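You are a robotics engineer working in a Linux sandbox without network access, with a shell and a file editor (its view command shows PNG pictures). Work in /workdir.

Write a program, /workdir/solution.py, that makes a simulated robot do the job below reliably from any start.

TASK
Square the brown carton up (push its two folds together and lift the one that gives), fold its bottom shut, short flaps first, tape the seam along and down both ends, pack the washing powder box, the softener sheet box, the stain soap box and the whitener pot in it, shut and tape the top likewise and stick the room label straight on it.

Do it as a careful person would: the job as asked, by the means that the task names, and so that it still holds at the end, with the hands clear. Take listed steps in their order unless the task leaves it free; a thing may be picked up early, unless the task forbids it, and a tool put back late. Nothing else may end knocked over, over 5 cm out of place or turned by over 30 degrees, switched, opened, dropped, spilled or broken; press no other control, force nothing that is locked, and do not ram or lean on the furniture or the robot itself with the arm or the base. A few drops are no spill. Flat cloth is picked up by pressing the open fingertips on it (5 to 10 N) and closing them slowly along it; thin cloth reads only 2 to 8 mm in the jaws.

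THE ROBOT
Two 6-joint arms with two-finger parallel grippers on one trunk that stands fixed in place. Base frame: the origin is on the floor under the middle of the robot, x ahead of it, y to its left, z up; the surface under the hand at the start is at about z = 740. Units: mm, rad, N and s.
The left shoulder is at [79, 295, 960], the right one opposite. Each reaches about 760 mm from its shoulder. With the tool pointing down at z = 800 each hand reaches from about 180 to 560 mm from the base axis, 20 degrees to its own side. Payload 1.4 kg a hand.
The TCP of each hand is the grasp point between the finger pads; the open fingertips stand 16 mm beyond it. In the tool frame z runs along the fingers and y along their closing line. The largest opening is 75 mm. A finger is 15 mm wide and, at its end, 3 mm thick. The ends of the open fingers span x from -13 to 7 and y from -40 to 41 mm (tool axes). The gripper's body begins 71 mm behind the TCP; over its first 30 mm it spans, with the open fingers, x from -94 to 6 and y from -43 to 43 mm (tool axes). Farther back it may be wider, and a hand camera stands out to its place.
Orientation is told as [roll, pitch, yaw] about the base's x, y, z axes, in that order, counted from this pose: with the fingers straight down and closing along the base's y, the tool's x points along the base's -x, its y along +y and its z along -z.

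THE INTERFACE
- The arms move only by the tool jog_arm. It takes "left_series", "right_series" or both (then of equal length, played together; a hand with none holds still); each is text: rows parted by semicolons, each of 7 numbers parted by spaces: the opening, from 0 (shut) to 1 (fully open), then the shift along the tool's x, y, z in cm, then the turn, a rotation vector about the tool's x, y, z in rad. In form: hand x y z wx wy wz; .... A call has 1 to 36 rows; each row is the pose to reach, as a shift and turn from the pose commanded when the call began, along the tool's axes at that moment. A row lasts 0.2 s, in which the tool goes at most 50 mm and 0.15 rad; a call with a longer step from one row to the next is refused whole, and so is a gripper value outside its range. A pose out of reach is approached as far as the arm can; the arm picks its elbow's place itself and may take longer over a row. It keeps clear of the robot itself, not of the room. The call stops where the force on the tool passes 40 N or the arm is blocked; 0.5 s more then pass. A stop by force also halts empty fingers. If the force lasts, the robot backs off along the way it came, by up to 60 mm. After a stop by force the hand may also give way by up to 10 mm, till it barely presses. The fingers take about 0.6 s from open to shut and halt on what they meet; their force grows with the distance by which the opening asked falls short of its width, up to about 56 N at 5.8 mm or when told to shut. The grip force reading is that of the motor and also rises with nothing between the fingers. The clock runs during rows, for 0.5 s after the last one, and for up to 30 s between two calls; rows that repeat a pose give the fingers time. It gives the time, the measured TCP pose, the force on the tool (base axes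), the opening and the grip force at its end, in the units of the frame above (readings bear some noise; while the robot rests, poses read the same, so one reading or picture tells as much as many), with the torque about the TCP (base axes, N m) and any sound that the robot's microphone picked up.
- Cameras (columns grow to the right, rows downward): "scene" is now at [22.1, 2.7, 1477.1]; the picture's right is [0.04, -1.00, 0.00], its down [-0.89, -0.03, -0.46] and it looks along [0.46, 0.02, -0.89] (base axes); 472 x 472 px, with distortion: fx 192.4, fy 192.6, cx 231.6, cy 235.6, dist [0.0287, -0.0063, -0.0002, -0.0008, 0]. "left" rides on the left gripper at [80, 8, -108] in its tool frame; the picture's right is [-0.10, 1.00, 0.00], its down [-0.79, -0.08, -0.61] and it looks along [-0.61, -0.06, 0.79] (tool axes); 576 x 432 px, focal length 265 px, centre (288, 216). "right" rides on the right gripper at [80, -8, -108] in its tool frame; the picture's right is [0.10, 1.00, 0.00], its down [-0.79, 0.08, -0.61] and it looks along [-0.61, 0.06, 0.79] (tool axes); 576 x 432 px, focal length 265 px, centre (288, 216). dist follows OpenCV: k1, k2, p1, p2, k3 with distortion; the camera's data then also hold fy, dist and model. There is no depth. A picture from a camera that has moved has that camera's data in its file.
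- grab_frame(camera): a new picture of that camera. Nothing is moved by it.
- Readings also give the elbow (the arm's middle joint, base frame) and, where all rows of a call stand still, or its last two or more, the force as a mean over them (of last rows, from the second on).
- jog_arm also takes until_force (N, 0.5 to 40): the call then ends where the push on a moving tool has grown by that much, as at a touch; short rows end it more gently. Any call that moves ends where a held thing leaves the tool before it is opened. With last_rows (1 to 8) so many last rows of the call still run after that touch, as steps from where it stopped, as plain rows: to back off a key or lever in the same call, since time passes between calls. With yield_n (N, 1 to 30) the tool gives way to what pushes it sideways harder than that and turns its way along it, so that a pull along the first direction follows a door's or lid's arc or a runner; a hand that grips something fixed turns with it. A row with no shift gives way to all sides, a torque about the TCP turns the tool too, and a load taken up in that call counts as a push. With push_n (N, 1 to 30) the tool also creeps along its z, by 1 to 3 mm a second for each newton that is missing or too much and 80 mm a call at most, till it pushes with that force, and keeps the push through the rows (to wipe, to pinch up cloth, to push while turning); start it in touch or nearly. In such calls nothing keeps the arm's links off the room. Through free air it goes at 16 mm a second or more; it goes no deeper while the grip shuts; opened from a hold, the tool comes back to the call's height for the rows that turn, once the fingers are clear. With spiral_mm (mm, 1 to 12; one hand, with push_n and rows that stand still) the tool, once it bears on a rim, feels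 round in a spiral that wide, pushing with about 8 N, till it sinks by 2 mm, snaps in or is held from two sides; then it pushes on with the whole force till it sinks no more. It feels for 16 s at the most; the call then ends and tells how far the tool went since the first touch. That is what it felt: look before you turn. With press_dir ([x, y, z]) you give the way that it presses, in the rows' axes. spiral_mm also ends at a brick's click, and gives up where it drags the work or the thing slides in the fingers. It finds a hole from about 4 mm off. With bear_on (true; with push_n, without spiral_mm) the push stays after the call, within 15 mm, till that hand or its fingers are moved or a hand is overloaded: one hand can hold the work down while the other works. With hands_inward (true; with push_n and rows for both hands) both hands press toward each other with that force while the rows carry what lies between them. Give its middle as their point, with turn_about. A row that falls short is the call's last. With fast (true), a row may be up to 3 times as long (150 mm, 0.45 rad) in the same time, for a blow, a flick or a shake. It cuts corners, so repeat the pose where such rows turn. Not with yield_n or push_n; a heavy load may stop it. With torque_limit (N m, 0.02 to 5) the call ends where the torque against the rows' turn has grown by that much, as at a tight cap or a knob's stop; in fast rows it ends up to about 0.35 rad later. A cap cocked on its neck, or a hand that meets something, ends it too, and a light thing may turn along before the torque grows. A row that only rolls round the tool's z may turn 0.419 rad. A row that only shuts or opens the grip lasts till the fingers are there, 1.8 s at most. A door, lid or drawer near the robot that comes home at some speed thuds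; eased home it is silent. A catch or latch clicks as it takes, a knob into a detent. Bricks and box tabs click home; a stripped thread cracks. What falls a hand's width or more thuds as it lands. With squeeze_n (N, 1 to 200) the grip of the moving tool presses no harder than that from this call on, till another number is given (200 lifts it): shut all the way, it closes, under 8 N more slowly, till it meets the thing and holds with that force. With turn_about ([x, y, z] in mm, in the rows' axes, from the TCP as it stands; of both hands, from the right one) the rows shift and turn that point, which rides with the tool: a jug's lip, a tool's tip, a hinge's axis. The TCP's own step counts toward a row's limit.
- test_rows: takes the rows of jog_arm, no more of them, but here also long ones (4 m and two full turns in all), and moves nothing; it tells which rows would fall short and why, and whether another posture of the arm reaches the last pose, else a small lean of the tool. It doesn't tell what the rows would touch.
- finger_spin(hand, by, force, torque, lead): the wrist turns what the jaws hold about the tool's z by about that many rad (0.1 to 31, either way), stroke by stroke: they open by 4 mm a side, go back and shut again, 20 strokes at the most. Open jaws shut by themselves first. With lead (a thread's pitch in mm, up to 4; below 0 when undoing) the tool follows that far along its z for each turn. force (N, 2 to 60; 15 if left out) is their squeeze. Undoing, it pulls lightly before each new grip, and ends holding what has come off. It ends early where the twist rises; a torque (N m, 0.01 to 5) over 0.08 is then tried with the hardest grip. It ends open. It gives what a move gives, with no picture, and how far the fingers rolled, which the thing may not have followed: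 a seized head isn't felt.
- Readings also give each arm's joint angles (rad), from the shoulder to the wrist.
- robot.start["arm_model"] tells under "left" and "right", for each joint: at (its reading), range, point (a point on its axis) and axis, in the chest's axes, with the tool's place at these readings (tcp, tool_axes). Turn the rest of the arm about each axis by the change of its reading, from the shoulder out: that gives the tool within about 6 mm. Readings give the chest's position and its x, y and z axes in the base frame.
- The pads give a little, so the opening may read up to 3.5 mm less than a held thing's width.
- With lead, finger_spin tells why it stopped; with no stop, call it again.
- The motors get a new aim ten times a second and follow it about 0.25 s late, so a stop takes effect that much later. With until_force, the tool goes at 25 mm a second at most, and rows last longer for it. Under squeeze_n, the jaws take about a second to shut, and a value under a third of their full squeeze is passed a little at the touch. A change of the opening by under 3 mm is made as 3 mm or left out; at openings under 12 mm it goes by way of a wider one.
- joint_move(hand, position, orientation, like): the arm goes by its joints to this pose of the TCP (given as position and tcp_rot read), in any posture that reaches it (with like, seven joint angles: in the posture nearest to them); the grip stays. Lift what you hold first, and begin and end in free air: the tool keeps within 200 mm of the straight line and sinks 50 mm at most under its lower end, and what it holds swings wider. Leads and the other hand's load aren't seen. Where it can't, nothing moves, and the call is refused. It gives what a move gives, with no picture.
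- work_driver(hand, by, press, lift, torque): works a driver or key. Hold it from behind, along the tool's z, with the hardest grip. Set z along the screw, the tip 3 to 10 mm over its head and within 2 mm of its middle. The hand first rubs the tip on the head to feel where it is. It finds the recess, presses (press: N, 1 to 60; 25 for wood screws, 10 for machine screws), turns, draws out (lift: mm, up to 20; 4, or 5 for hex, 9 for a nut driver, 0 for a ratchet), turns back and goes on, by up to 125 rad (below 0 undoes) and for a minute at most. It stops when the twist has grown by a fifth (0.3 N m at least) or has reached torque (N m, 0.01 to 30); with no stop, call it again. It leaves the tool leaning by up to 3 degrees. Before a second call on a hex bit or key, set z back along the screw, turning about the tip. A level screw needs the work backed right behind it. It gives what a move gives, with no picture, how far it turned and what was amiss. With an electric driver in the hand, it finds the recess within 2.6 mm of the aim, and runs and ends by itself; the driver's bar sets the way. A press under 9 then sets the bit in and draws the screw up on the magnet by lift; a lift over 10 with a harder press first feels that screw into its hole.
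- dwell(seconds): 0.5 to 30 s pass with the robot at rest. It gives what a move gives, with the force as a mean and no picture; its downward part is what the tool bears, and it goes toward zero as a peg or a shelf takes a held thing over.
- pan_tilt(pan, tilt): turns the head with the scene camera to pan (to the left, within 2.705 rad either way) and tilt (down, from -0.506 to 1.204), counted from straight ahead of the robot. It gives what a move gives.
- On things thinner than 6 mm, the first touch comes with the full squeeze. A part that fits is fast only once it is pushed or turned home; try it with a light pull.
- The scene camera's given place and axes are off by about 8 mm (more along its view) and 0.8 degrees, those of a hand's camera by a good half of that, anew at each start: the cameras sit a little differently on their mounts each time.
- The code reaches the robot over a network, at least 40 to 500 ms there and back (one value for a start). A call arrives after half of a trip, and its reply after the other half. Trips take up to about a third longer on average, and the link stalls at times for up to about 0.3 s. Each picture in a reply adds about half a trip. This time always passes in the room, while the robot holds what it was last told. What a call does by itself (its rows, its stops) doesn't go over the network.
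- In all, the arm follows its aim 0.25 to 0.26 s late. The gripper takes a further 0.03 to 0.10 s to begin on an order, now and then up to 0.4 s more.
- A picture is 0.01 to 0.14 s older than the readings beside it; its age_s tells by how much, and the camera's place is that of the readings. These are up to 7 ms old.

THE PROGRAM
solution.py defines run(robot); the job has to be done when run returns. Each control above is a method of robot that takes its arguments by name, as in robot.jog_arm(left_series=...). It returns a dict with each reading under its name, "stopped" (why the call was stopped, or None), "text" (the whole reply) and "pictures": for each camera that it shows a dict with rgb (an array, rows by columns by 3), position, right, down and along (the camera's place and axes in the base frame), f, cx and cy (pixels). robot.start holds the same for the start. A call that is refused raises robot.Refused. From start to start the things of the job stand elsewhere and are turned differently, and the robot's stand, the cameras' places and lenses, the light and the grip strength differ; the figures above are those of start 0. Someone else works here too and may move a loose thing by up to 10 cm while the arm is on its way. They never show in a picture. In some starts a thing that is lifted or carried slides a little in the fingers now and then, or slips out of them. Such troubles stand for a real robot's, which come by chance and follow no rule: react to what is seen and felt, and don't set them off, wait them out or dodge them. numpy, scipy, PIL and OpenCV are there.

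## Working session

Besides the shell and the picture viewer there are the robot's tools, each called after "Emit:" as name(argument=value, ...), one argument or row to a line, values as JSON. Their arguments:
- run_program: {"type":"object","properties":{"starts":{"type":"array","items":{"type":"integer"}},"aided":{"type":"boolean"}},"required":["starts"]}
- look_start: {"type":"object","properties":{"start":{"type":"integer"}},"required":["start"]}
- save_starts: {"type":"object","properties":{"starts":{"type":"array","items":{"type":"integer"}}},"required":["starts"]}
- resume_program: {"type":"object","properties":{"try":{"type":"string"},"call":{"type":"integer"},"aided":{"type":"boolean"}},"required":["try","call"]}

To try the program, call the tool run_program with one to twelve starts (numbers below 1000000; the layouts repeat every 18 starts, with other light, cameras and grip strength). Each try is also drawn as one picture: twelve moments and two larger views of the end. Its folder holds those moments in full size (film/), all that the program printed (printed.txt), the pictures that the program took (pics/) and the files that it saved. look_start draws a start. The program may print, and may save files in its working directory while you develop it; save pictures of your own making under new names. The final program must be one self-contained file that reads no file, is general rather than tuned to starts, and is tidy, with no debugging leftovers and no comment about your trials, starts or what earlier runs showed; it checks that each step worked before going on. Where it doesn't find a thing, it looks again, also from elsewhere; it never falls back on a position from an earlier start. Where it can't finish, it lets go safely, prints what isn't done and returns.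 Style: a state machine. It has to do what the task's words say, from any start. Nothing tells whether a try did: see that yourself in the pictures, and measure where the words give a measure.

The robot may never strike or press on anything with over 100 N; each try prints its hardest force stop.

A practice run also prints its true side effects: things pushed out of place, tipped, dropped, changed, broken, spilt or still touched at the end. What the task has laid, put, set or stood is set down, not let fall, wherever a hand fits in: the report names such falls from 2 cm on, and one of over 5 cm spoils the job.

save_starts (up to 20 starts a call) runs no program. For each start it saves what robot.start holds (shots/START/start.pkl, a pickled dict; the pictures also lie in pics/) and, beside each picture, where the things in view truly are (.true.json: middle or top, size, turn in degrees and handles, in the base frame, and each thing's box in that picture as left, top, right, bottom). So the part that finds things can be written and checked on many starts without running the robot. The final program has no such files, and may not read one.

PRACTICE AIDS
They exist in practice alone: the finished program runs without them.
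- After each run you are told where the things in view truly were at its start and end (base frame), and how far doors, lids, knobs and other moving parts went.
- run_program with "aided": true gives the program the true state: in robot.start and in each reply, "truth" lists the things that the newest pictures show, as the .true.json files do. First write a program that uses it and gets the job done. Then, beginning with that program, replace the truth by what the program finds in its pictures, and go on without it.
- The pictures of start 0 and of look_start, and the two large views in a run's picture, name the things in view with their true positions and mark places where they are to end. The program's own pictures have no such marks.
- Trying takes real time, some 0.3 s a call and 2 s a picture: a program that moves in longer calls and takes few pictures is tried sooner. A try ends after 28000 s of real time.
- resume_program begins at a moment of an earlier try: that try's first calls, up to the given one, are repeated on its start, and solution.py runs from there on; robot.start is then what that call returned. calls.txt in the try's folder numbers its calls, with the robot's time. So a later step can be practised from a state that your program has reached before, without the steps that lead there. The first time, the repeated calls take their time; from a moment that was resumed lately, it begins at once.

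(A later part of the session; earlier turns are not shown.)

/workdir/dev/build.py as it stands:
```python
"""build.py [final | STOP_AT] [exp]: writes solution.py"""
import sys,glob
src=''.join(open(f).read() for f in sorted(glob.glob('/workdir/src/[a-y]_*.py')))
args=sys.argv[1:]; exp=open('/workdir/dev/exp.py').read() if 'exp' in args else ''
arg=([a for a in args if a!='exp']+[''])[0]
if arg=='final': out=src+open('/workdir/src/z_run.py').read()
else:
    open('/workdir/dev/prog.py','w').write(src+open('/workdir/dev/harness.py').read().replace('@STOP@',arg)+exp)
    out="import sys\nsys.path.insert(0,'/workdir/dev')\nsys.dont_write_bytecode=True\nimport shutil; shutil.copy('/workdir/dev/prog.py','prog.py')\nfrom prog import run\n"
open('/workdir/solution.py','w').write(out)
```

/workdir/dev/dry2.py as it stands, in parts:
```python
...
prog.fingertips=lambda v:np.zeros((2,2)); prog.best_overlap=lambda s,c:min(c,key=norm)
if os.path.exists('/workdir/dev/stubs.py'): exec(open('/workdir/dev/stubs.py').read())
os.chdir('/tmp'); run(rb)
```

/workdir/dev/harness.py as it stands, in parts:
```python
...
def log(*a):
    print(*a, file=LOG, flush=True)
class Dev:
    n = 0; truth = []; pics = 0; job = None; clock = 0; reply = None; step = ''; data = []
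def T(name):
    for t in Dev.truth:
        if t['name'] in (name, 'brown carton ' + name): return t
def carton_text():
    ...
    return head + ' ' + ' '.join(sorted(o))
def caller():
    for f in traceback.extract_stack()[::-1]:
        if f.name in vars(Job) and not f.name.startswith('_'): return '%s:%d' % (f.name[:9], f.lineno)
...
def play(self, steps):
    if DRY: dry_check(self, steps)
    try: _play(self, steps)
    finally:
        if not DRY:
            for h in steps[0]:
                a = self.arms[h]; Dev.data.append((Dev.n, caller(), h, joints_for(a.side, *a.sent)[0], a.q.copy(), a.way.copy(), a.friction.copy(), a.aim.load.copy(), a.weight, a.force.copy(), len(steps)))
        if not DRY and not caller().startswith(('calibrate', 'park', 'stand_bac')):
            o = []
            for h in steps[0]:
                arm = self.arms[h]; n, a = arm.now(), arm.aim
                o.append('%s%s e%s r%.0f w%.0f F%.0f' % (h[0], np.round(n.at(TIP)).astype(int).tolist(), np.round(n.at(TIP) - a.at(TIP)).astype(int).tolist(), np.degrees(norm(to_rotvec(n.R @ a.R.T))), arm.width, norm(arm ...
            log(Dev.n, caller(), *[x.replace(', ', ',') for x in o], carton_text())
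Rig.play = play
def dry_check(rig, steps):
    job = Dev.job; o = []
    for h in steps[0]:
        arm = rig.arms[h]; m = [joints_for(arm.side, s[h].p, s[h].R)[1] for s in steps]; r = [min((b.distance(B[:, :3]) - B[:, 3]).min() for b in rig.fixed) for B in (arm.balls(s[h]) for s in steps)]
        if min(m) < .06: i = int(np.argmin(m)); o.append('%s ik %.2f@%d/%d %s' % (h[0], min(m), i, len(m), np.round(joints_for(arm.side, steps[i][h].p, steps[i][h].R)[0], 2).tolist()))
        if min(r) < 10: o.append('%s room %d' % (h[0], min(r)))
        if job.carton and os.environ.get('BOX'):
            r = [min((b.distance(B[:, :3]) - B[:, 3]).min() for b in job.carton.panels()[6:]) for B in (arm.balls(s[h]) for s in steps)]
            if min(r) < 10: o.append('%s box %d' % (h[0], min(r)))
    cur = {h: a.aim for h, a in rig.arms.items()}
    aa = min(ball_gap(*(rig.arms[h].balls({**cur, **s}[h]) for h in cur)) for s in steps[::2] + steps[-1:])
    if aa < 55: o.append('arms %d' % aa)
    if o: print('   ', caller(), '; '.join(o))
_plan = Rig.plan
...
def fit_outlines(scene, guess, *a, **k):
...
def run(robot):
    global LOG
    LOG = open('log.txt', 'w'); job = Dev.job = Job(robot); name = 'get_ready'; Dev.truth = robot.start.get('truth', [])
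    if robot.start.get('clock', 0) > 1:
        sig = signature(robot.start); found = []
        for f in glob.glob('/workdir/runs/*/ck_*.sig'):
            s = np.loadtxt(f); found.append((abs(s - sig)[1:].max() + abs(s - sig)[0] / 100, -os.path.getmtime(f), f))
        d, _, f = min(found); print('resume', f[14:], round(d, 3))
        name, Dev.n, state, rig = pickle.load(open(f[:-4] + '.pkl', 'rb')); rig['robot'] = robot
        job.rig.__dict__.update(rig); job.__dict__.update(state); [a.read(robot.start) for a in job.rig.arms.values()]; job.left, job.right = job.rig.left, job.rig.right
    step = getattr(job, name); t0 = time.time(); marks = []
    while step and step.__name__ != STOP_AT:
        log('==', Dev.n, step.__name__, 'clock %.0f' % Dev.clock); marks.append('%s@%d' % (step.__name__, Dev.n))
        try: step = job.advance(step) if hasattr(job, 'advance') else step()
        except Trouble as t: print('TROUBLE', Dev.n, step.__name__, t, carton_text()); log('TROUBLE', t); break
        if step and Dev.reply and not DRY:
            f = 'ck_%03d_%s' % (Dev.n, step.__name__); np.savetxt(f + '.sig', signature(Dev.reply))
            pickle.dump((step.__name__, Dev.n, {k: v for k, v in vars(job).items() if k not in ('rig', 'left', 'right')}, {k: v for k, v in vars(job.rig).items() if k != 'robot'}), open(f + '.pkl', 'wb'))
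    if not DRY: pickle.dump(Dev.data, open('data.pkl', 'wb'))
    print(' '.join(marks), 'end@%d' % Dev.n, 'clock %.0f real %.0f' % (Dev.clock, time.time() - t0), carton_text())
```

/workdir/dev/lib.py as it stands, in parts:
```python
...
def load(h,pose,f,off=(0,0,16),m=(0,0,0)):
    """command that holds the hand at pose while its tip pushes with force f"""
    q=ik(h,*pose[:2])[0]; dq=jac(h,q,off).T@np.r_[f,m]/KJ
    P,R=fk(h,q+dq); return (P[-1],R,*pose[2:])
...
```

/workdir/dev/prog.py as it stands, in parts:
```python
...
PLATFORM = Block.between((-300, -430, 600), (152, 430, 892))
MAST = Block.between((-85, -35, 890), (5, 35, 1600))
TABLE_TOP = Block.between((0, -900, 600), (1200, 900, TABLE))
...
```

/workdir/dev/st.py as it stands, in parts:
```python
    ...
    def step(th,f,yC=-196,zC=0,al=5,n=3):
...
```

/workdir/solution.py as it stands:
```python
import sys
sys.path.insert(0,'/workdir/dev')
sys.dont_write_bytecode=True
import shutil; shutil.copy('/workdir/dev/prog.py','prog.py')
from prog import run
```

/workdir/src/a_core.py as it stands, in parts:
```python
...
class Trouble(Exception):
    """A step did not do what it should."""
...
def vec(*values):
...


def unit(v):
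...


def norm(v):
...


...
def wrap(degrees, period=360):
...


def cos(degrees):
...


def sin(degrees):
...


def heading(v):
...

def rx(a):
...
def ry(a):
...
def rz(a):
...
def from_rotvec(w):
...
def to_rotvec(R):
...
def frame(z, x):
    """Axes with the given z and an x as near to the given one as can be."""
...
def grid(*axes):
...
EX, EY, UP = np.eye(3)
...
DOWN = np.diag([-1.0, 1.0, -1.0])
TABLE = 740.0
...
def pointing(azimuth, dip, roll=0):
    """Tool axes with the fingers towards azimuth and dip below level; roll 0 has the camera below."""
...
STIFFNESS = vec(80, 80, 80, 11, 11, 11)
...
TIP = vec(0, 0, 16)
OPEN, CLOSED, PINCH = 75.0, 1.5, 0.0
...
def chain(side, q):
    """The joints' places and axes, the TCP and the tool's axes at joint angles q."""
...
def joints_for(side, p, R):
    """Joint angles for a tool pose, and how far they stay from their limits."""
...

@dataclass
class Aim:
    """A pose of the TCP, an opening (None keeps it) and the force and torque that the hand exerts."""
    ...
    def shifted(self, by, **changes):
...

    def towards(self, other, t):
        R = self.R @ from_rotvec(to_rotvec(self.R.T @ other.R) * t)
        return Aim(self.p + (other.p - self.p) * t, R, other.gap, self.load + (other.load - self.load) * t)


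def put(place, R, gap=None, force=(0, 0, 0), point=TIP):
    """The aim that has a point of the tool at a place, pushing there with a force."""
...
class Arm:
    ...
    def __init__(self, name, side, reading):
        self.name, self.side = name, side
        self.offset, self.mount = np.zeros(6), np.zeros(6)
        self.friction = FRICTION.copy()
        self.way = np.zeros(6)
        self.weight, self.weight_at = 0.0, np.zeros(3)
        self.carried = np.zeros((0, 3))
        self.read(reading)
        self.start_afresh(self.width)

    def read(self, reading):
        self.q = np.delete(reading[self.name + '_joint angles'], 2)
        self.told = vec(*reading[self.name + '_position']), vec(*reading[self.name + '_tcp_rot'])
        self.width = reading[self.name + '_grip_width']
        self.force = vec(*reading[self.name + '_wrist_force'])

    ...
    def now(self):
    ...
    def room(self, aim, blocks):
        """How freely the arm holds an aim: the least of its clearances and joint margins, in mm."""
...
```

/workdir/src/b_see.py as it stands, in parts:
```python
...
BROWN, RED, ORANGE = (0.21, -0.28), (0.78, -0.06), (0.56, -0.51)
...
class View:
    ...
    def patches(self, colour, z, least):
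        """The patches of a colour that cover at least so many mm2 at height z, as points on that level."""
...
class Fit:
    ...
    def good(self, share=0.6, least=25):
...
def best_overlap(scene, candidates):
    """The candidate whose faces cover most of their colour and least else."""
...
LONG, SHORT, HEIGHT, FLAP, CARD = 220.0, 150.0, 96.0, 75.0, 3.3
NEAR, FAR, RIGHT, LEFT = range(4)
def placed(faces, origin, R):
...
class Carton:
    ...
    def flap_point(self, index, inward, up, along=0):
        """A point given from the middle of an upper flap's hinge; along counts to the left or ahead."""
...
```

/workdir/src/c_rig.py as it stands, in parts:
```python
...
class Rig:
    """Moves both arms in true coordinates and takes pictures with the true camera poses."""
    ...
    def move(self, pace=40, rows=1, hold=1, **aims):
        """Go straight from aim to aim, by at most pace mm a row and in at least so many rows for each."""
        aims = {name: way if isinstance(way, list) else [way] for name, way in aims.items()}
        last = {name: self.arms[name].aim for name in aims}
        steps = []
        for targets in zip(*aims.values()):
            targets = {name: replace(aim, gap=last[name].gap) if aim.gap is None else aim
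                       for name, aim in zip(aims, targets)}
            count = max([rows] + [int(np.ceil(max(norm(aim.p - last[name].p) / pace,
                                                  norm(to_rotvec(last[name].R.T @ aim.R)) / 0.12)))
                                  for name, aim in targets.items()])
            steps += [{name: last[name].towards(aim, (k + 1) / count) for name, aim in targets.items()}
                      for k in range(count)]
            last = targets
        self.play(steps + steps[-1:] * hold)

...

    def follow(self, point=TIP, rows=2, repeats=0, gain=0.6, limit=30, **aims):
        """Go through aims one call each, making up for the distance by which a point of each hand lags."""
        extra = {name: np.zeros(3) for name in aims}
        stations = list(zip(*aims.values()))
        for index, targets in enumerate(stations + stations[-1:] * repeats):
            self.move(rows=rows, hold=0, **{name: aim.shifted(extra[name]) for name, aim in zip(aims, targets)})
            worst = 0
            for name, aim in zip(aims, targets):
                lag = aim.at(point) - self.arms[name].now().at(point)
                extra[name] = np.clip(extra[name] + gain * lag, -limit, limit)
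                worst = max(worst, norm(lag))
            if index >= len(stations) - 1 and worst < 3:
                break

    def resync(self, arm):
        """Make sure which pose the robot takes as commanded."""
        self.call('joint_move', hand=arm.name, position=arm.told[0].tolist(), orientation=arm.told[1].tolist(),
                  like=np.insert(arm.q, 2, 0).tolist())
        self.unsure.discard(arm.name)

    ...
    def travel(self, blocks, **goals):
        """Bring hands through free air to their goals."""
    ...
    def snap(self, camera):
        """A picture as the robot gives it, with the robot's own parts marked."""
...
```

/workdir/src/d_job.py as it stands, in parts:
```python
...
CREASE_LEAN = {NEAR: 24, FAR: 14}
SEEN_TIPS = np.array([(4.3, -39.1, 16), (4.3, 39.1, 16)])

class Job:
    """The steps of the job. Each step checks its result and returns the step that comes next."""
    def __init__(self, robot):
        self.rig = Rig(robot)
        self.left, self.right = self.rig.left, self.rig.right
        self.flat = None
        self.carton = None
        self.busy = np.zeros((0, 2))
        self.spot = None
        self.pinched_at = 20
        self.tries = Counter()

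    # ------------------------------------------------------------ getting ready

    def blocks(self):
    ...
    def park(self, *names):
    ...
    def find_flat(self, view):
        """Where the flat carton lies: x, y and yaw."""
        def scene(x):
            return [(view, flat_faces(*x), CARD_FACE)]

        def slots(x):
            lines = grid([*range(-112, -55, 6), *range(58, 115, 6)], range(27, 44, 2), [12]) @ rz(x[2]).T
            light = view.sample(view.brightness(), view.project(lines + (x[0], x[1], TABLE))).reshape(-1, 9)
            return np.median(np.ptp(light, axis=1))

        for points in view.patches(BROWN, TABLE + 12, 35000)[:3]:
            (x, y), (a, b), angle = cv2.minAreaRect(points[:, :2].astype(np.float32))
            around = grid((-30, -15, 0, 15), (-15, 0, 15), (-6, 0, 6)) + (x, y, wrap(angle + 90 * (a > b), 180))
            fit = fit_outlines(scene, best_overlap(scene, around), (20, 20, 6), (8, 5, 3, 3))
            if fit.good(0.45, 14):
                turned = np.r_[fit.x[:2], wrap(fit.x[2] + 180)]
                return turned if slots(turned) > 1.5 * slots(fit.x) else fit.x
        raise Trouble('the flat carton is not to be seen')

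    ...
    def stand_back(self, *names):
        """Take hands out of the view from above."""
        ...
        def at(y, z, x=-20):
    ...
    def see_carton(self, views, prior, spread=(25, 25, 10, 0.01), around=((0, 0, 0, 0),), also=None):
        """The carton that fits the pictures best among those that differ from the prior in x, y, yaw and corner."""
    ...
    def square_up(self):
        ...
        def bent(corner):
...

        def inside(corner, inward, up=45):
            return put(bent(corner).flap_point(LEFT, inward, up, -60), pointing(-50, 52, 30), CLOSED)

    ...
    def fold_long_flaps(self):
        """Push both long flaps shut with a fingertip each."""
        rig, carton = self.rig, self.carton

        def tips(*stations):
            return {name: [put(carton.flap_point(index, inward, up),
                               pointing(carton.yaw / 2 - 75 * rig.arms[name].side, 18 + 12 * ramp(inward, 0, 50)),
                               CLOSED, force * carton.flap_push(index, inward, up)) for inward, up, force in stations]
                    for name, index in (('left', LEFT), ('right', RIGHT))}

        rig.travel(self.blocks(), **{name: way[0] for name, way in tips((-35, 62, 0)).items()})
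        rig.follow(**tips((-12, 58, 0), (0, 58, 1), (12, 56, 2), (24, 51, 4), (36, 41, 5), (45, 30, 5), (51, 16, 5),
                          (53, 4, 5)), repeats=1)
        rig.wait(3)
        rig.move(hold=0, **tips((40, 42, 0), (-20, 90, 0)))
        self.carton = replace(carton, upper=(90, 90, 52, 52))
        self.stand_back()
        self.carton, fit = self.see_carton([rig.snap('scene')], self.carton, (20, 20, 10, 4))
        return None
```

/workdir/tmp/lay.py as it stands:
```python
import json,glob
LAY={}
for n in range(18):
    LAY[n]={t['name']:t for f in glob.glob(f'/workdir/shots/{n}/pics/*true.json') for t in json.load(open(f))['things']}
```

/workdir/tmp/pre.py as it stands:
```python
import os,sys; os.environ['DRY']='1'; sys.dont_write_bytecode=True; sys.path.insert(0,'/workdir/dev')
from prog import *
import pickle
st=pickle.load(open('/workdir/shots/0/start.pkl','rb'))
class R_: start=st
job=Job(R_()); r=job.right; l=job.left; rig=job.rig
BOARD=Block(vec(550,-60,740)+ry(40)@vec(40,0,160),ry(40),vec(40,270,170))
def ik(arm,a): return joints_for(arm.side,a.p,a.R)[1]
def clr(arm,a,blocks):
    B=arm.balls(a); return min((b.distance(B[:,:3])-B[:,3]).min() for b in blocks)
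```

View /workdir/tmp/m.jpg

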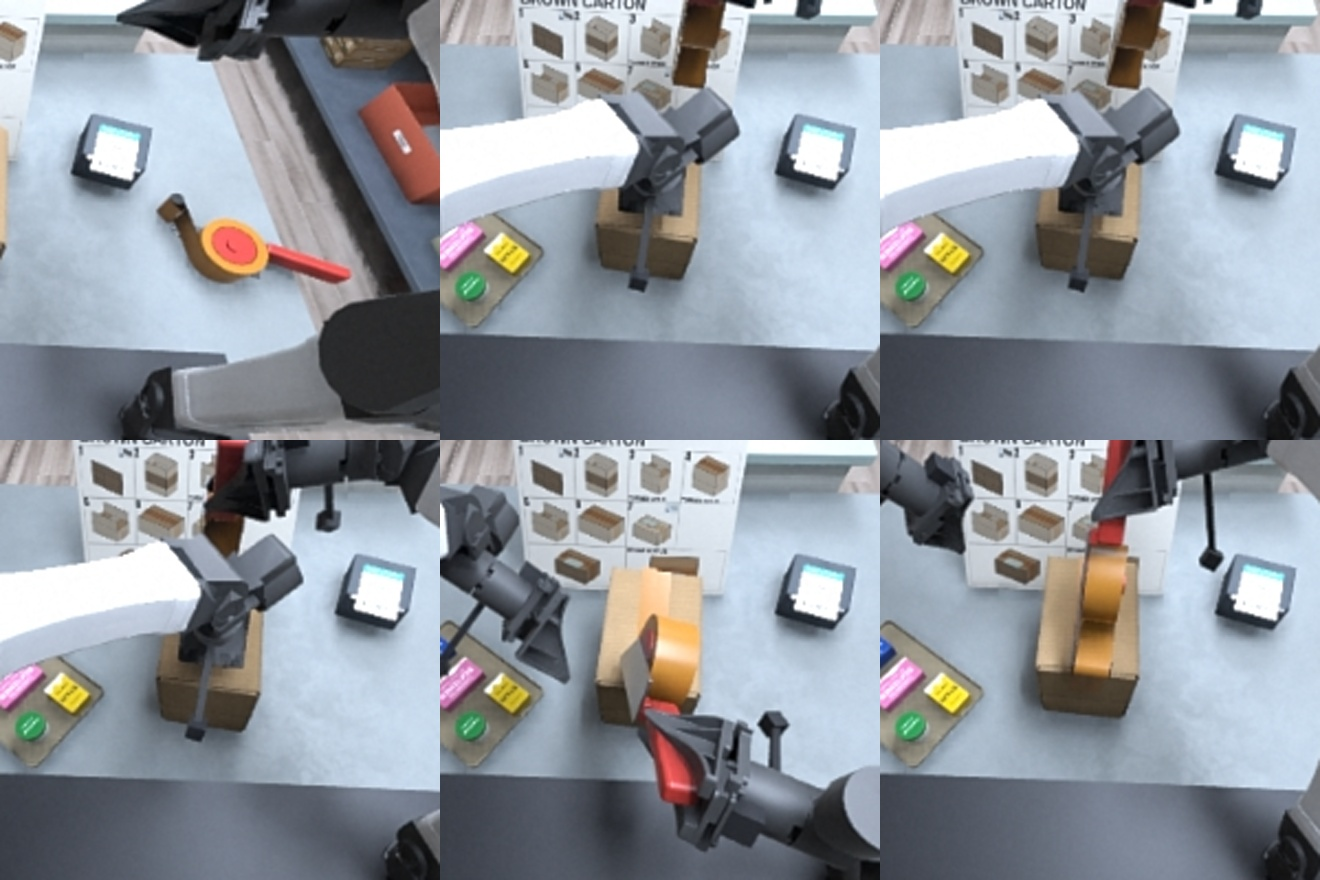

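```bash
cd /workdir && python - <<'E'
import re
def sub(f,a,b,n=1):
    s=open(f).read(); assert s.count(a)>=1,(f,a); open(f,'w').write(s.replace(a,b,n))
J='src/d_job.py'
sub(J,"grid((-30, -15, 0, 15), (-15, 0, 15), (-6, 0, 6)) + (x, y, wrap(angle + 90 * (a > b), 180))",
 "grid(range(-45, 31, 15), range(-60, 61, 15), range(-12, 13, 6))\n            around += x, y, wrap(angle + 90 * (a > b), 180)")
sub(J,"""        def inside(corner, inward, up=45):
            return put(bent(corner).flap_point(LEFT, inward, up, -60), pointing(-50, 52, 30), CLOSED)""",
"""        def inside(corner, inward, up=22):
            return put(bent(corner).flap_point(LEFT, inward, up, -60), pointing(-70, 52, 60), CLOSED)""")
sub(J,"""        self.carton, fit = self.see_carton([rig.snap('scene')], self.carton, (20, 20, 10, 4))
        return None
""","""        self.carton, fit = self.see_carton([rig.snap('scene')], self.carton, (20, 20, 10, 4))
        return self.take_gun
""")
sub(J,"""        self.pinched_at = 20
""","""        self.pinched_at = 20
        self.gun_home = None
        self.gun_rest = None
        self.hold = None
""")
sub('src/a_core.py',"""    def towards(self, other, t):""","""    def carry(self, local):
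        \"\"\"A pose that is given in this one's frame.\"\"\"
        return Aim(self.at(local.p), self.R @ local.R, local.gap)

    def inverse(self):
        return Aim(-self.p @ self.R, self.R.T)

    def towards(self, other, t):""")
sub('src/b_see.py',"""@dataclass
class Carton:""",'''def disc(centre, radius, z):
    return np.array([centre + (radius * cos(a), radius * sin(a), z) for a in range(0, 360, 15)])


def oblong(x0, y0, x1, y1, z):
    return np.array([(x0, y0, z), (x1, y0, z), (x1, y1, z), (x0, y1, z)], float)


def prism(top, depth):
    bottom = top - depth * UP
    return [top, bottom] + [np.array([top[i - 1], top[i], bottom[i], bottom[i - 1]]) for i in range(len(top))]


# The gun's x runs from its handle towards its roller, its z across the tape.
ROLLER, HUB, GUN_LEVEL = vec(141.5, -50.5, 0), vec(35.5, 8.5, 0), TABLE + 29
GUN_FACES = {RED: [disc(HUB, 38, 25)] + prism(oblong(-153, -29, -33, -5, 17), 34),
             ORANGE: prism(disc(HUB, 54, 24), 48)}
GUN_POINTS = np.vstack([disc(centre, radius, z)[::2] for centre, radius in ((HUB, 54), (ROLLER, 12)) for z in (-29, 29)]
                       + [grid((-153, -93, -33), (-29, -5), (-17, 17))])


def gun_scene(views, gun):
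    return [(view, placed(faces, gun.p, gun.R), colour) for view in views for colour, faces in GUN_FACES.items()]


def lying_gun(x, y, yaw):
    return Aim(vec(x, y, GUN_LEVEL), rz(yaw))


@dataclass
class Carton:''')
s=open('src/c_rig.py').read()
a=s.index('    def follow('); b=s.index('    def resync')
s=s[:a]+'''    def track(self, point=TIP, rows=2, pressing=False, **aims):
        """Go to aims, making up for the distance by which a point of each hand has lagged; gives the worst lag.

        A hand that is pressing lags along its force for a good reason.
        """
        extras = {name: self.arms[name].extra for name in aims}
        self.move(rows=rows, hold=0, **{name: aim.shifted(extras[name]) for name, aim in aims.items()})
        worst = 0
        for name, aim in aims.items():
            arm, force = self.arms[name], aim.load[:3]
            spot = point if arm.work_point is None else arm.work_point
            lag = aim.at(spot) - arm.now().at(spot)
            if pressing and force.any():
                lag -= unit(force) * (lag @ unit(force))
            arm.extra = np.clip(extras[name] + 0.6 * lag, -30, 30)
            worst = max(worst, norm(lag))
        return worst

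    def follow(self, repeats=0, point=TIP, rows=2, pressing=False, **aims):
        """Track aims one after another, and the last one a few times more if the hands are not there."""
        stations = list(zip(*aims.values()))
        for index, targets in enumerate(stations + stations[-1:] * repeats):
            if self.track(point, rows, pressing, **dict(zip(aims, targets))) < 3 and index >= len(stations) - 1:
                break

'''+s[b:]
s=s.replace('''        last = {name: self.arms[name].aim for name in aims}
''','''        last = {name: self.arms[name].aim for name in aims}
        for name in aims:
            self.arms[name].extra = np.zeros(3)
''')
open('src/c_rig.py','w').write(s)
sub('src/a_core.py',"""        self.carried = np.zeros((0, 3))
        self.read(reading)""","""        self.extra = np.zeros(3)
        self.carry()
        self.read(reading)""")
sub('src/a_core.py',"""        self.weight, self.weight_at = 0.0, np.zeros(3)
""","")
sub('src/a_core.py',"""    def read(self, reading):""","""    def carry(self, points=np.zeros((0, 3)), weight=0.0, weight_at=np.zeros(3), work_point=None):
        \"\"\"Note what the hand holds, in the tool's frame.\"\"\"
        self.carried, self.weight, self.weight_at, self.work_point = points, weight, weight_at, work_point

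    def read(self, reading):""")
open('src/e_tape.py','w').write('''
    # ------------------------------------------------------------ the tape gun

    def see_gun(self, views, guess, spread):
        fit = fit_outlines(lambda x: gun_scene(views, lying_gun(*x)), guess, spread,
                           (5, 3, 3) if len(views[0].rgb) == len(views[0].rgb[0]) else (30, 20, 12, 8, 5, 3))
        return fit.x if fit.good(0.4, 18) else None

    def find_gun(self):
        """Where the gun lies on its side: x, y and yaw."""
        view = self.rig.snap('scene')
        guesses = []
        for points in view.patches(ORANGE, GUN_LEVEL + 24, 3000)[:3]:
            hub = (points.min(0) + points.max(0)) / 2
            guesses += [np.r_[(hub - rz(yaw) @ HUB)[:2] + (x, y), yaw]
                        for x, y, yaw in grid((-20, 0, 20), (-20, 0, 20), range(-180, 180, 10))]
        if guesses:
            best = best_overlap(lambda x: gun_scene([view], lying_gun(*x))[:1], guesses)
            found = self.see_gun([view], best, (15, 15, 8))
            if found is not None:
                return found
        raise Trouble('the tape gun is not to be seen')

    def grip_gun(self, place, grip):
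        """Close the right hand on the gun's handle; gives where the gun lies."""
        rig = self.rig
        above = lying_gun(*place).carry(grip).shifted(75 * UP, gap=OPEN)
        rig.travel(self.blocks(), right=above)
        place = self.see_gun([rig.snap('right')], place, (15, 15, 6))
        if place is None:
            raise Trouble('the tape gun is not where it was')
        aim = replace(lying_gun(*place).carry(grip), gap=OPEN)
        rig.move(pace=25, hold=0, right=aim.shifted(25 * UP))
        rig.follow(2, right=[aim])
        rig.move(rows=4, right=replace(self.right.aim, gap=PINCH))
        if not 18 < self.right.width < 27:
            raise Trouble('the right hand missed the handle')
        return place

    def let_go_of_gun(self):
        self.right.carry()
        self.hold = None
        aim = replace(self.right.now(), gap=OPEN)
        self.rig.move(rows=3, hold=0, right=aim)
        self.rig.move(pace=25, right=aim.shifted(100 * UP))

    def drag_gun(self, place, goal):
        """Slide and turn the gun on the table."""
        place = self.grip_gun(place, DRAG_GRIP)
        grip = lying_gun(*place).inverse().carry(replace(self.right.now(), gap=PINCH))
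        way = [lying_gun(*(place + (goal - place) * t)).carry(grip) for t in np.linspace(0, 1, 9)[1:]]
        self.rig.move(pace=20, hold=0, right=way)
        self.rig.follow(2, right=way[-1:])
        self.let_go_of_gun()

    def see_hold(self):
        """How the gun sits in the right hand."""
        view, hand, hold = self.rig.snap('right'), self.right.now(), self.hold

        def slid(x):
            turn = from_rotvec(np.radians(x[3:]))
            return hold.carry(Aim(HANDLE - turn @ HANDLE + x[:3], turn))

        fit = fit_outlines(lambda x: gun_scene([view], hand.carry(slid(x))), np.zeros(6), (10, 1, 6, 1, 4, 3),
                           (30, 20, 12, 8, 5, 3))
        if not fit.good(0.3, 15):
            raise Trouble('the gun sits badly in the hand')
        self.hold = hold = slid(fit.x)
        self.right.carry(hold.p + GUN_POINTS @ hold.R.T, GUN_WEIGHT, hold.at(20 * EX), hold.at(ROLLER))

    def take_gun(self):
        """Pick up the gun; it is first turned on the table so that the wrist can roll it round the carton."""
        rig = self.rig
        self.park('right')
        place = self.find_gun()
        if self.gun_home is None:
            self.gun_home = place
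            x, y = place[0], float(np.clip(place[1], -470, -430))
            self.gun_rest = vec(x, y, heading(vec(x - 80, y + 245)) + 85)
        if self.right.room(lying_gun(*place).carry(WORK_GRIP), rig.fixed) < 20:
            self.drag_gun(place, self.gun_rest)
            place = self.gun_rest
        place = self.grip_gun(place, WORK_GRIP)
        self.hold = self.right.now().inverse().carry(lying_gun(*place))
        self.see_hold()
        rig.move(pace=20, right=self.right.aim.shifted(110 * UP))
        return self.tape_seam

    def roller_at(self, x, z, tilt, push=(0, 0), y=0.0):
        """The gun with its roller's axis at a place given from the middle of the seam."""
        carton = self.carton
        R = carton.R @ ry(tilt) @ rx(90) @ self.hold.R.T
        return put(carton.at(x, y, LID + z) + self.roller_shift, R, PINCH, carton.R @ vec(push[0], 0, push[1]),
                   self.hold.at(ROLLER))

    def roller_now(self):
        place = self.right.now().at(self.hold.at(ROLLER)) - self.roller_shift
        return (place - self.carton.centre) @ self.carton.R - LID * UP

    def sight_gun(self):
        """Compare the gun's place in the view from above with where the arm has it."""
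        view, gun = self.rig.snap('scene'), self.right.now().carry(self.hold)
        side = self.carton.R[:, 1]

        def scene(x):
            return gun_scene([view], gun.shifted(self.carton.R @ x))

        start = best_overlap(scene, grid([0], range(-24, 25, 4), [0]))
        fit = fit_outlines(scene, start, (6, 10, 6), (5, 3, 3))
        if fit.good(0.4, 12):
            self.roller_shift = -fit.x[1] * side

    def tape_seam(self):
        """Roll the tape up the far end, along the seam and down the near end, and cut it there."""
        rig, carton = self.rig, self.carton
        self.roller_shift = np.zeros(3)
        rig.travel(self.blocks(), right=self.roller_at(130, 80, 80))
        self.see_hold()
        rig.follow(1, right=[self.roller_at(130, 80, 80)])
        self.sight_gun()

        def astride(z, gap, down=0, ahead=0):
            return put(carton.at(-70, 0, LID + z), pointing(carton.yaw, 62), gap, carton.R @ vec(ahead, 0, -down))

        def behind(z, down=0, ahead=0):
            return put(carton.at(70, 0, LID + z), pointing(carton.yaw - 75, 50), CLOSED, carton.R @ vec(ahead, 0, -down))

        def roll(brace, *stations):
            for x, z, tilt, *push in stations:
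                push = push or (0, 0)
                aims = dict(right=self.roller_at(x, z, tilt, push))
                if brace:
                    aims['left'] = replace(self.left.aim, load=brace(-push[0]).load)
                    self.left.extra = np.zeros(3)
                rig.track(pressing=True, **aims)
                if self.right.width < 15:
                    raise Trouble('the gun slipped out of the hand')

        rig.travel(self.blocks(), left=astride(80, 60))
        rig.follow(1, left=[astride(45, 60), astride(30, 56, 4), astride(15, 44, 9), astride(0, 38, 15)], pressing=True)
        end = LONG / 2 + 14

        def brace(ahead):
            return astride(0, 38, 15, ahead)

        rig.move(hold=0, right=[self.roller_at(end + 22, 30, 85), self.roller_at(end + 22, -55, 85)])
        roll(None, (end + 18, -55, 85), (end + 8, -55, 85))
        roll(brace, (end, -55, 85, -3, 0), *[(end, z, 85, -8, 0) for z in (-55, -42, -29, -17, -7)],
             (end, -5, 85, -1, 0), (end, 12, 82), (end - 10, 17, 79), (end - 22, 14, 77, 0, -2))
        roll(None, *[(x, 12, 65 + x / 10, 0, -8) for x in (102, 85, 65, 45, 25)])
        rig.move(rows=3, left=[astride(0, 38), astride(35, 38)])
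        rig.move(left=astride(60, 38).shifted(160 * EY))
        roll(None, *[(x, 12, 62 + x / 5, 0, -8) for x in (5, -15, -35, -55, -75)])
        self.stand_back('left')
        self.sight_gun()
        rig.travel(self.blocks(), left=behind(50))
        rig.follow(1, left=[behind(15), behind(0, 15)], pressing=True)

        def brace(ahead):
            return behind(0, 15, ahead)

        roll(None, (-90, 12, 43, 0, -8), (-102, 12, 39, 0, -8), (-106, 12, 37, 0, -1), (-end + 5, 14, 35),
             (-end - 6, 5, 34), (-end - 4, -10, 33))
        roll(brace, (-end, -10, 33, 3, 0), *[(-end, z, 33, 8, 0) for z in (-10, -25, -40, -52, -62)])
        roll(brace, *[(-end, -62, tilt, 8, 0) for tilt in (42, 50, 57, 64)])
        roll(brace, (-end, -62, 60, 1, 0), (-end - 25, -55, 55))
        return None
''')
sub(J,"SEEN_TIPS =","""LID = HEIGHT / 2 + 4
GUN_WEIGHT = 4.0
HANDLE = vec(-50, -17, 0)
DRAG_GRIP = Aim(vec(-85, -17, -6), DOWN)
WORK_GRIP = Aim(HANDLE + 8 * vec(sin(15), 0, -cos(15)), frame(vec(sin(15), 0, -cos(15)), EX))
SEEN_TIPS =""")
sub(J,"""        self.hold = None
""","""        self.hold = None
        self.roller_shift = np.zeros(3)
""")
H='dev/harness.py'
sub(H,"[a.read(robot.start) for a in job.rig.arms.values()];","[(a.read(robot.start), a.__dict__.setdefault('extra', np.zeros(3)), a.__dict__.setdefault('work_point', None)) for a in job.rig.arms.values()];")
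sub(H,"            log(Dev.n, caller(), *[x.replace(', ', ',') for x in o], carton_text())","""            if Dev.job.hold is not None and 'right' in steps[0]: o[-1 if list(steps[0])[-1] == 'right' else 0] = gun_text()
            log(Dev.n, caller(), *[x.replace(', ', ',') for x in o], carton_text())""")
sub(H,"def caller():","""def true_gun(model):
    t = T('red tape gun')
    if not t or 'handles' not in t: return None
    from scipy.optimize import least_squares
    c, h = vec(*t['centre']), vec(*t['handles'][0])
    def f(w):
        R = from_rotvec(w) @ model.R
        return np.r_[c + R @ vec(-93, -17.5, 0) - h, 2 * (np.degrees(np.arccos(np.clip(R[2, 2], -1, 1))) - t['tilt']), w * 3]
    return Aim(c, from_rotvec(least_squares(f, np.zeros(3)).x) @ model.R)
def ints(v): return str(np.round(v).astype(int).tolist()).replace(' ', '')
def pushed(arm, point):
    places, axes, p, R = chain(arm.side, arm.q + arm.offset); now = Aim(p, R)
    tau = STIFFNESS * (joints_for(arm.side, *arm.sent)[0] - arm.q - arm.friction * arm.way) - (axes * np.cross(now.at(arm.weight_at) - places, arm.weight * UP)).sum(1) / 1000
    J = np.cross(axes, now.at(point) - places) / 1000; w = 1 / (STIFFNESS * arm.friction)
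    return np.linalg.lstsq(np.vstack([J * w[:, None], np.eye(3) / 10]), np.r_[tau * w, 0, 0, 0], rcond=None)[0]
def gun_text():
    job = Dev.job; arm = job.right; g = arm.now().carry(job.hold); t = true_gun(g); C = job.carton; a = arm.aim.carry(job.hold)
    loc = lambda p: (p - C.centre) @ C.R - LID * UP
    s = 'G%s b%.0f w%.0f f%s' % (ints(job.roller_now()), np.degrees(np.arctan2(-g.R[2, 0], g.R[2, 1])), arm.width, ints(pushed(arm, job.hold.at(ROLLER)) @ C.R))
    if t: s += ' true%s rot%s' % (ints(loc(t.at(ROLLER))), ints(np.degrees(to_rotvec(g.R.T @ t.R))))
    return s
def caller():""")
open('dev/stubs.py','w').write('''
exec(open('/workdir/tmp/lay.py').read())
GUNS={0:(320,-430,-10),1:(457,-474,4),6:(399,-333,8),12:(341,-372,-3),4:(348,-452,10),2:(300,-474,-17),3:(475,-340,17),5:(300,-335,17)}
def find_gun(s): return vec(*GUNS[int(n)]) if s.gun_rest is None else s.gun_rest
Job.find_gun=find_gun
_pl=Rig.play
def play2(s,steps):
    _pl(s,steps)
    if s.right.aim.gap==0 and caller().startswith(('grip_gun','drag_gun','take_gun','tape','put_')): s.right.width=22
Rig.play=play2
''')
E
python dev/build.py && for n in 0 1 6 2 3 5; do echo == $n; python dev/dry2.py $n 2>&1 | tail -14; done
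```

```text
== 0
    fold_long:1277 arms 30
    fold_long:1277 arms 26
    fold_long:1280 arms 53
Traceback (most recent call last):
  File "/workdir/dev/dry2.py", line 25, in <module>
    os.chdir('/tmp'); run(rb)
                      ~~~^^^^
  File "/workdir/dev/prog.py", line 1584, in run
    try: step = job.advance(step) if hasattr(job, 'advance') else step()
                                                                  ~~~~^^
  File "/workdir/dev/prog.py", line 1360, in take_gun
    place = self.find_gun()
  File "<string>", line 4, in find_gun
KeyError: 17
== 1
    fold_long:1277 arms 30
    fold_long:1277 arms 26
    fold_long:1280 arms 53
Traceback (most recent call last):
  File "/workdir/dev/dry2.py", line 25, in <module>
    os.chdir('/tmp'); run(rb)
                      ~~~^^^^
  File "/workdir/dev/prog.py", line 1584, in run
    try: step = job.advance(step) if hasattr(job, 'advance') else step()
                                                                  ~~~~^^
  File "/workdir/dev/prog.py", line 1360, in take_gun
    place = self.find_gun()
  File "<string>", line 4, in find_gun
KeyError: 17
== 6
    fold_long:1277 arms 30
    fold_long:1277 arms 26
    fold_long:1280 arms 53
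Traceback (most recent call last):
  File "/workdir/dev/dry2.py", line 25, in <module>
    os.chdir('/tmp'); run(rb)
                      ~~~^^^^
  File "/workdir/dev/prog.py", line 1584, in run
    try: step = job.advance(step) if hasattr(job, 'advance') else step()
                                                                  ~~~~^^
  File "/workdir/dev/prog.py", line 1360, in take_gun
    place = self.find_gun()
  File "<string>", line 4, in find_gun
KeyError: 17
== 2
    fold_long:1277 arms 30
    fold_long:1277 arms 26
    fold_long:1280 arms 53
Traceback (most recent call last):
  File "/workdir/dev/dry2.py", line 25, in <module>
    os.chdir('/tmp'); run(rb)
                      ~~~^^^^
  File "/workdir/dev/prog.py", line 1584, in run
    try: step = job.advance(step) if hasattr(job, 'advance') else step()
                                                                  ~~~~^^
  File "/workdir/dev/prog.py", line 1360, in take_gun
    place = self.find_gun()
  File "<string>", line 4, in find_gun
KeyError: 17
== 3
    fold_long:1277 arms 30
    fold_long:1277 arms 26
    fold_long:1280 arms 53
Traceback (most recent call last):
  File "/workdir/dev/dry2.py", line 25, in <module>
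    os.chdir('/tmp'); run(rb)
                      ~~~^^^^
  File "/workdir/dev/prog.py", line 1584, in run
    try: step = job.advance(step) if hasattr(job, 'advance') else step()
                                                                  ~~~~^^
  File "/workdir/dev/prog.py", line 1360, in take_gun
    place = self.find_gun()
  File "<string>", line 4, in find_gun
KeyError: 17
== 5
    fold_long:1277 arms 30
    fold_long:1277 arms 26
    fold_long:1280 arms 53
Traceback (most recent call last):
  File "/workdir/dev/dry2.py", line 25, in <module>
    os.chdir('/tmp'); run(rb)
                      ~~~^^^^
  File "/workdir/dev/prog.py", line 1584, in run
    try: step = job.advance(step) if hasattr(job, 'advance') else step()
                                                                  ~~~~^^
  File "/workdir/dev/prog.py", line 1360, in take_gun
    place = self.find_gun()
  File "<string>", line 4, in find_gun
KeyError: 17
```

```bash
cd /workdir && sed -i "s#^exec(open('/workdir/tmp/lay.py').read())##" dev/stubs.py && python - <<'E'
s=open('/workdir/dev/harness.py').read()
s=s.replace("    if o: print('   ', caller(), '; '.join(o))","    if o and Dev.loud: print('   ', caller(), '; '.join(o))").replace("class Dev:\n","class Dev:\n    loud = not os.environ.get('FROM')\n")
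s=s.replace("        log('==', Dev.n,","        Dev.loud |= step.__name__ == os.environ.get('FROM')\n        log('==', Dev.n,")
open('/workdir/dev/harness.py','w').write(s)
E
python dev/build.py && for n in 0 1 6 2 3 5; do echo == $n; FROM=take_gun python dev/dry2.py $n 2>&1 | tail -$([ $n = 0 ] && echo 50 || echo 50) | ([ $n = 0 ] && cat || grep -v tape_seam: ); done
```

```text
== 0
    plan stand_up:1165 ['right'] spare -2
    grip_gun:1318 r room -5
    grip_gun:1319 r room -8
    grip_gun:1320 r room -8
    drag_gun:1337 r room -8
    tape_seam:1402 r ik 0.00@33/35 [0.26, 0.83, 0.24, 1.21, 0.4, -0.85]
    tape_seam:1404 r ik -0.31@1/2 [0.26, 0.83, 0.24, 1.21, 0.4, -0.85]
TROUBLE 158 tape_seam the right hand cannot reach [ 523.  -29. 1181.]  
get_ready@0 calibrate@6 place_flat@40 open_carton@49 stand_up@75 square_up@82 fold_short_flaps@92 fold_long_flaps@125 take_gun@138 tape_seam@156 end@158 clock 341 real 4  
== 1
    plan stand_up:1165 ['right'] spare -2
TROUBLE 155 tape_seam the right hand cannot reach [ 523.  -29. 1181.]  
get_ready@0 calibrate@5 place_flat@38 open_carton@46 stand_up@72 square_up@79 fold_short_flaps@89 fold_long_flaps@122 take_gun@135 tape_seam@152 end@155 clock 329 real 4  
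== 6
    plan stand_up:1165 ['right'] spare -2
TROUBLE 154 tape_seam the right hand cannot reach [ 523.  -29. 1181.]  
get_ready@0 calibrate@5 place_flat@37 open_carton@45 stand_up@71 square_up@78 fold_short_flaps@88 fold_long_flaps@121 take_gun@134 tape_seam@151 end@154 clock 329 real 4  
== 2
    plan stand_up:1165 ['right'] spare -2
    grip_gun:1318 r room 1
    grip_gun:1319 r room -3
    grip_gun:1320 r room -3
    drag_gun:1337 r room 8
TROUBLE 157 tape_seam the right hand cannot reach [ 523.  -29. 1181.]  
get_ready@0 calibrate@5 place_flat@38 open_carton@47 stand_up@73 square_up@80 fold_short_flaps@90 fold_long_flaps@123 take_gun@136 tape_seam@154 end@157 clock 345 real 4  
== 3
    plan stand_up:1165 ['right'] spare -2
    take_gun:1371 r room -9
TROUBLE 154 tape_seam the right hand cannot reach [ 523.  -29. 1181.]  
get_ready@0 calibrate@5 place_flat@37 open_carton@45 stand_up@71 square_up@78 fold_short_flaps@88 fold_long_flaps@121 take_gun@134 tape_seam@151 end@154 clock 324 real 3  
== 5
    plan stand_up:1165 ['right'] spare -2
    grip_gun:1318 r room -5
    grip_gun:1319 r room -18
    grip_gun:1320 r room -18
    drag_gun:1337 r room -11
TROUBLE 156 tape_seam the right hand cannot reach [ 523.  -29. 1181.]  
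get_ready@0 calibrate@6 place_flat@38 open_carton@46 stand_up@72 square_up@79 fold_short_flaps@89 fold_long_flaps@122 take_gun@135 tape_seam@153 end@156 clock 330 real 4  
```

```bash
cd /workdir && cat > tmp/g1.py <<'E'
exec(open('/workdir/tmp/pre.py').read())
job.hold=WORK_GRIP.inverse(); h=job.hold; r.carry(h.p+GUN_POINTS@h.R.T,4,h.at(20*EX),h.at(ROLLER))
for cx,cy,cz,psi in ((400,-40,863,0),(420,-10,863,5),(370,-40,863,0),(380,-60,863,-12),(400,-40,792,0),(370,-40,792,0)):
    job.carton=Carton(vec(cx,cy,cz),rz(psi)); print(cx,cy,cz,psi)
    for st in ((146,30,80),(146,-55,90),(124,-55,90),(124,-5,90),(124,-5,80),(124,14,75),(100,12,70),(40,75,60),(60,75,70),(0,12,60),(-100,12,40),(-124,-10,33),(-124,-60,33),(-124,-60,64),(-150,-55,55)):
        a=job.roller_at(*st); q,m=joints_for(-1,a.p,a.R)
        if m<.35 or clr(r,a,[PLATFORM,MAST,BOARD,TABLE_TOP])<35: print('  ',st,'ik %.2f'%m,np.round(q,2).tolist(),'clr',[int(clr(r,a,[b])) for b in (PLATFORM,MAST,BOARD,TABLE_TOP)])
E
python tmp/g1.py
```

```text
400 -40 863 0
   (146, 30, 80) ik 0.01 [0.25, 0.89, 0.31, 1.11, 0.39, -0.88] clr [111, 250, 123, 193]
   (146, -55, 90) ik -0.07 [0.22, 1.11, 0.24, 1.1, 0.34, -0.85] clr [91, 259, 49, 108]
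   (124, -55, 90) ik 0.28 [0.23, 0.84, 0.75, 0.84, 0.35, -0.83] clr [115, 250, 66, 108]
   (124, -5, 90) ik -0.14 [0.23, 1.01, 0.24, 1.18, 0.35, -0.83] clr [101, 255, 98, 158]
   (-124, -10, 33) ik 0.20 [1.54, -1.03, 2.85, -0.1, 1.76, -0.98] clr [83, 35, 306, 153]
   (-124, -60, 33) ik 0.01 [1.54, -0.97, 3.05, -0.36, 1.76, -0.98] clr [45, 35, 282, 103]
   (-150, -55, 55) ik 0.33 [1.1, -0.93, 2.73, -0.0, 1.26, -0.7] clr [70, 77, 308, 108]
420 -10 863 5
   (146, 30, 80) ik -0.62 [0.31, 0.97, 0.24, 1.15, 0.37, -0.93] clr [104, 245, 106, 193]
   (146, -55, 90) ik -0.76 [0.29, 1.14, 0.24, 1.12, 0.33, -0.9] clr [88, 251, 33, 108]
   (124, -55, 90) ik -0.41 [0.3, 1.12, 0.24, 1.11, 0.33, -0.88] clr [89, 250, 50, 108]
   (124, -5, 90) ik -0.80 [0.3, 1.04, 0.24, 1.19, 0.33, -0.88] clr [97, 248, 82, 158]
   (124, -5, 80) ik 0.02 [0.32, 0.93, 0.39, 1.02, 0.38, -0.91] clr [107, 243, 100, 158]
   (124, 14, 75) ik 0.27 [0.33, 0.7, 0.74, 0.82, 0.4, -0.93] clr [126, 235, 112, 177]
   (-124, -10, 33) ik 0.21 [1.27, -0.98, 2.85, -0.15, 1.4, -1.03] clr [93, 55, 287, 153]
   (-124, -60, 33) ik 0.02 [1.27, -0.9, 3.04, -0.42, 1.4, -1.03] clr [59, 55, 261, 103]
370 -40 863 0
   (146, -55, 90) ik 0.32 [0.24, 0.78, 0.85, 0.78, 0.35, -0.82] clr [120, 247, 72, 108]
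   (124, -55, 90) ik 0.32 [0.25, 0.66, 1.08, 0.67, 0.36, -0.8] clr [130, 242, 89, 108]
   (124, -5, 90) ik 0.30 [0.25, 0.72, 0.77, 0.91, 0.36, -0.8] clr [126, 244, 121, 158]
   (-124, -10, 33) ik 0.21 [1.79, -1.01, 2.85, -0.11, 2.01, -0.94] clr [74, 5, 332, 153]
   (-124, -60, 33) ik 0.02 [1.79, -0.95, 3.04, -0.37, 2.01, -0.94] clr [26, 5, 310, 103]
   (-150, -55, 55) ik 0.31 [1.32, -1.0, 2.74, 0.04, 1.48, -0.65] clr [51, 54, 335, 108]
380 -60 863 -12
   (-100, 12, 40) ik 0.45 [1.52, -0.77, 2.61, -0.09, 1.93, -0.83] clr [117, 33, 309, 175]
   (-124, -10, 33) ik 0.30 [1.79, -0.64, 2.76, -0.37, 2.21, -0.9] clr [76, -4, 316, 153]
   (-124, -60, 33) ik 0.14 [1.79, -0.47, 2.92, -0.69, 2.21, -0.9] clr [29, -4, 292, 103]
400 -40 792 0
   (146, -55, 90) ik 0.31 [0.22, 0.94, 0.85, 0.66, 0.34, -0.85] clr [107, 254, 4, 37]
   (124, -55, 90) ik 0.31 [0.23, 0.81, 1.08, 0.53, 0.35, -0.83] clr [118, 249, 21, 37]
   (124, -5, 90) ik 0.31 [0.23, 0.82, 0.88, 0.73, 0.35, -0.83] clr [117, 249, 53, 87]
   (-100, 12, 40) ik 0.13 [1.17, -0.93, 2.93, -0.25, 1.37, -0.92] clr [78, 73, 261, 104]
   (-124, -10, 33) ik -0.07 [1.54, -0.88, 3.12, -0.53, 1.76, -0.98] clr [31, 35, 274, 82]
   (-124, -60, 33) ik -0.23 [1.54, 0.02, 3.28, -1.59, 1.76, -0.98] clr [-5, 35, 260, 32]
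   (-124, -60, 64) ik 0.20 [0.76, -0.57, 2.85, -0.41, 0.9, -0.66] clr [74, 137, 259, 32]
   (-150, -55, 55) ik 0.05 [1.1, -0.84, 3.0, -0.37, 1.26, -0.7] clr [34, 77, 287, 37]
370 -40 792 0
   (146, -55, 90) ik 0.32 [0.24, 0.77, 1.16, 0.49, 0.35, -0.82] clr [121, 247, 27, 37]
   (124, -55, 90) ik 0.32 [0.25, 0.67, 1.33, 0.4, 0.36, -0.8] clr [129, 243, 44, 37]
   (124, -5, 90) ik 0.32 [0.25, 0.65, 1.17, 0.58, 0.36, -0.8] clr [131, 242, 76, 87]
   (-100, 12, 40) ik 0.12 [1.4, -1.01, 2.94, -0.19, 1.6, -0.89] clr [53, 51, 288, 104]
   (-124, -10, 33) ik -0.06 [1.79, -0.85, 3.12, -0.54, 2.01, -0.94] clr [8, 5, 302, 82]
   (-124, -60, 33) ik -0.22 [1.79, -0.0, 3.27, -1.54, 2.01, -0.94] clr [-10, 5, 290, 32]
   (-124, -60, 64) ik 0.15 [0.89, -0.72, 2.91, -0.34, 1.03, -0.61] clr [49, 109, 284, 32]
   (-150, -55, 55) ik 0.04 [1.32, -0.94, 3.02, -0.29, 1.48, -0.65] clr [11, 54, 316, 37]
```

```bash
cd /workdir && cat > tmp/g2.py <<'E'
exec(open('/workdir/tmp/pre.py').read())
ST=((142,25,75),(142,-55,90),(124,-55,90),(124,-5,90),(124,14,80),(100,12,72),(50,12,66),(0,12,60),(-50,12,50),(-100,12,40),(-130,5,34),(-124,-60,33),(-124,-60,64),(-145,-55,55))
for cz in (863,792):
  print('cz',cz,' psi 10 0 -10 -20 -30: best (score x y), score at (400,-35)')
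  for g in (-20,-10,0,8,15):
    z=vec(sin(g),0,-cos(g)); job.hold=h=Aim(HANDLE+8*z,frame(z,EX)).inverse(); r.carry(h.p+GUN_POINTS@h.R.T,4,h.at(20*EX),h.at(ROLLER)); o=[]
    for psi in (10,0,-10,-20,-30):
        res={}
        for cx in (370,385,400,415):
          for cy in (-65,-35,-5,25):
            job.carton=Carton(vec(cx,cy,cz),rz(psi))
            res[cx,cy]=min(r.room(job.roller_at(*st),[PLATFORM,MAST,BOARD,TABLE_TOP]) for st in ST)
        k=max(res,key=res.get); o.append('%3d(%d,%3d) %3d'%(res[k],*k,res[400,-35]))
    print('%3d'%g,' | '.join(o))
E
python tmp/g2.py
```

```text
cz 863  psi 10 0 -10 -20 -30: best (score x y), score at (400,-35)
-20 -133(370, 25) -422 | -68(370, 25) -135 | -42(415, 25) -69 | -22(415, 25) -44 |  -5(415, 25) -26
-10 -19(385, 25) -143 |  -3(400, 25) -29 |   2(415, 25)  -9 |  12(415, 25)   1 |  25(415, 25)  10
  0  -8(415, 25) -19 |   6(415, 25) -18 |  27(415, 25)   0 |  28(415,-35)  13 |  30(415,-65)   8
  8  -6(370, 25) -82 |  12(400, 25)  -7 |  20(415, -5)   9 |  24(415,-65)   9 |  17(415, 25)  -4
 15 -66(370, -5) -144 |   6(385, -5) -19 |  15(415,-35)   0 |  21(415,-65)  -3 |  10(415, 25) -13
cz 792  psi 10 0 -10 -20 -30: best (score x y), score at (400,-35)
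-20 -222(400, 25) -392 | -155(415, 25) -246 | -113(415, 25) -180 | -77(415, 25) -125 | -51(415, 25) -85
-10 -165(415, 25) -299 | -120(415, 25) -239 | -79(415, 25) -145 | -46(415, 25) -86 | -19(415, 25) -50
  0 -116(415, 25) -341 | -74(415, 25) -222 | -38(415, 25) -87 | -14(385, 25) -40 | -14(385,-35) -14
  8 -49(415,-35) -106 | -30(415, 25) -123 | -10(385, 25) -32 | -10(400,-35) -10 | -10(400,-65) -10
 15 -28(385, 25) -62 |  -5(400, 25) -31 |  -5(400,-35)  -5 |  -5(415,-65)  -7 |  -7(400, -5) -13
```

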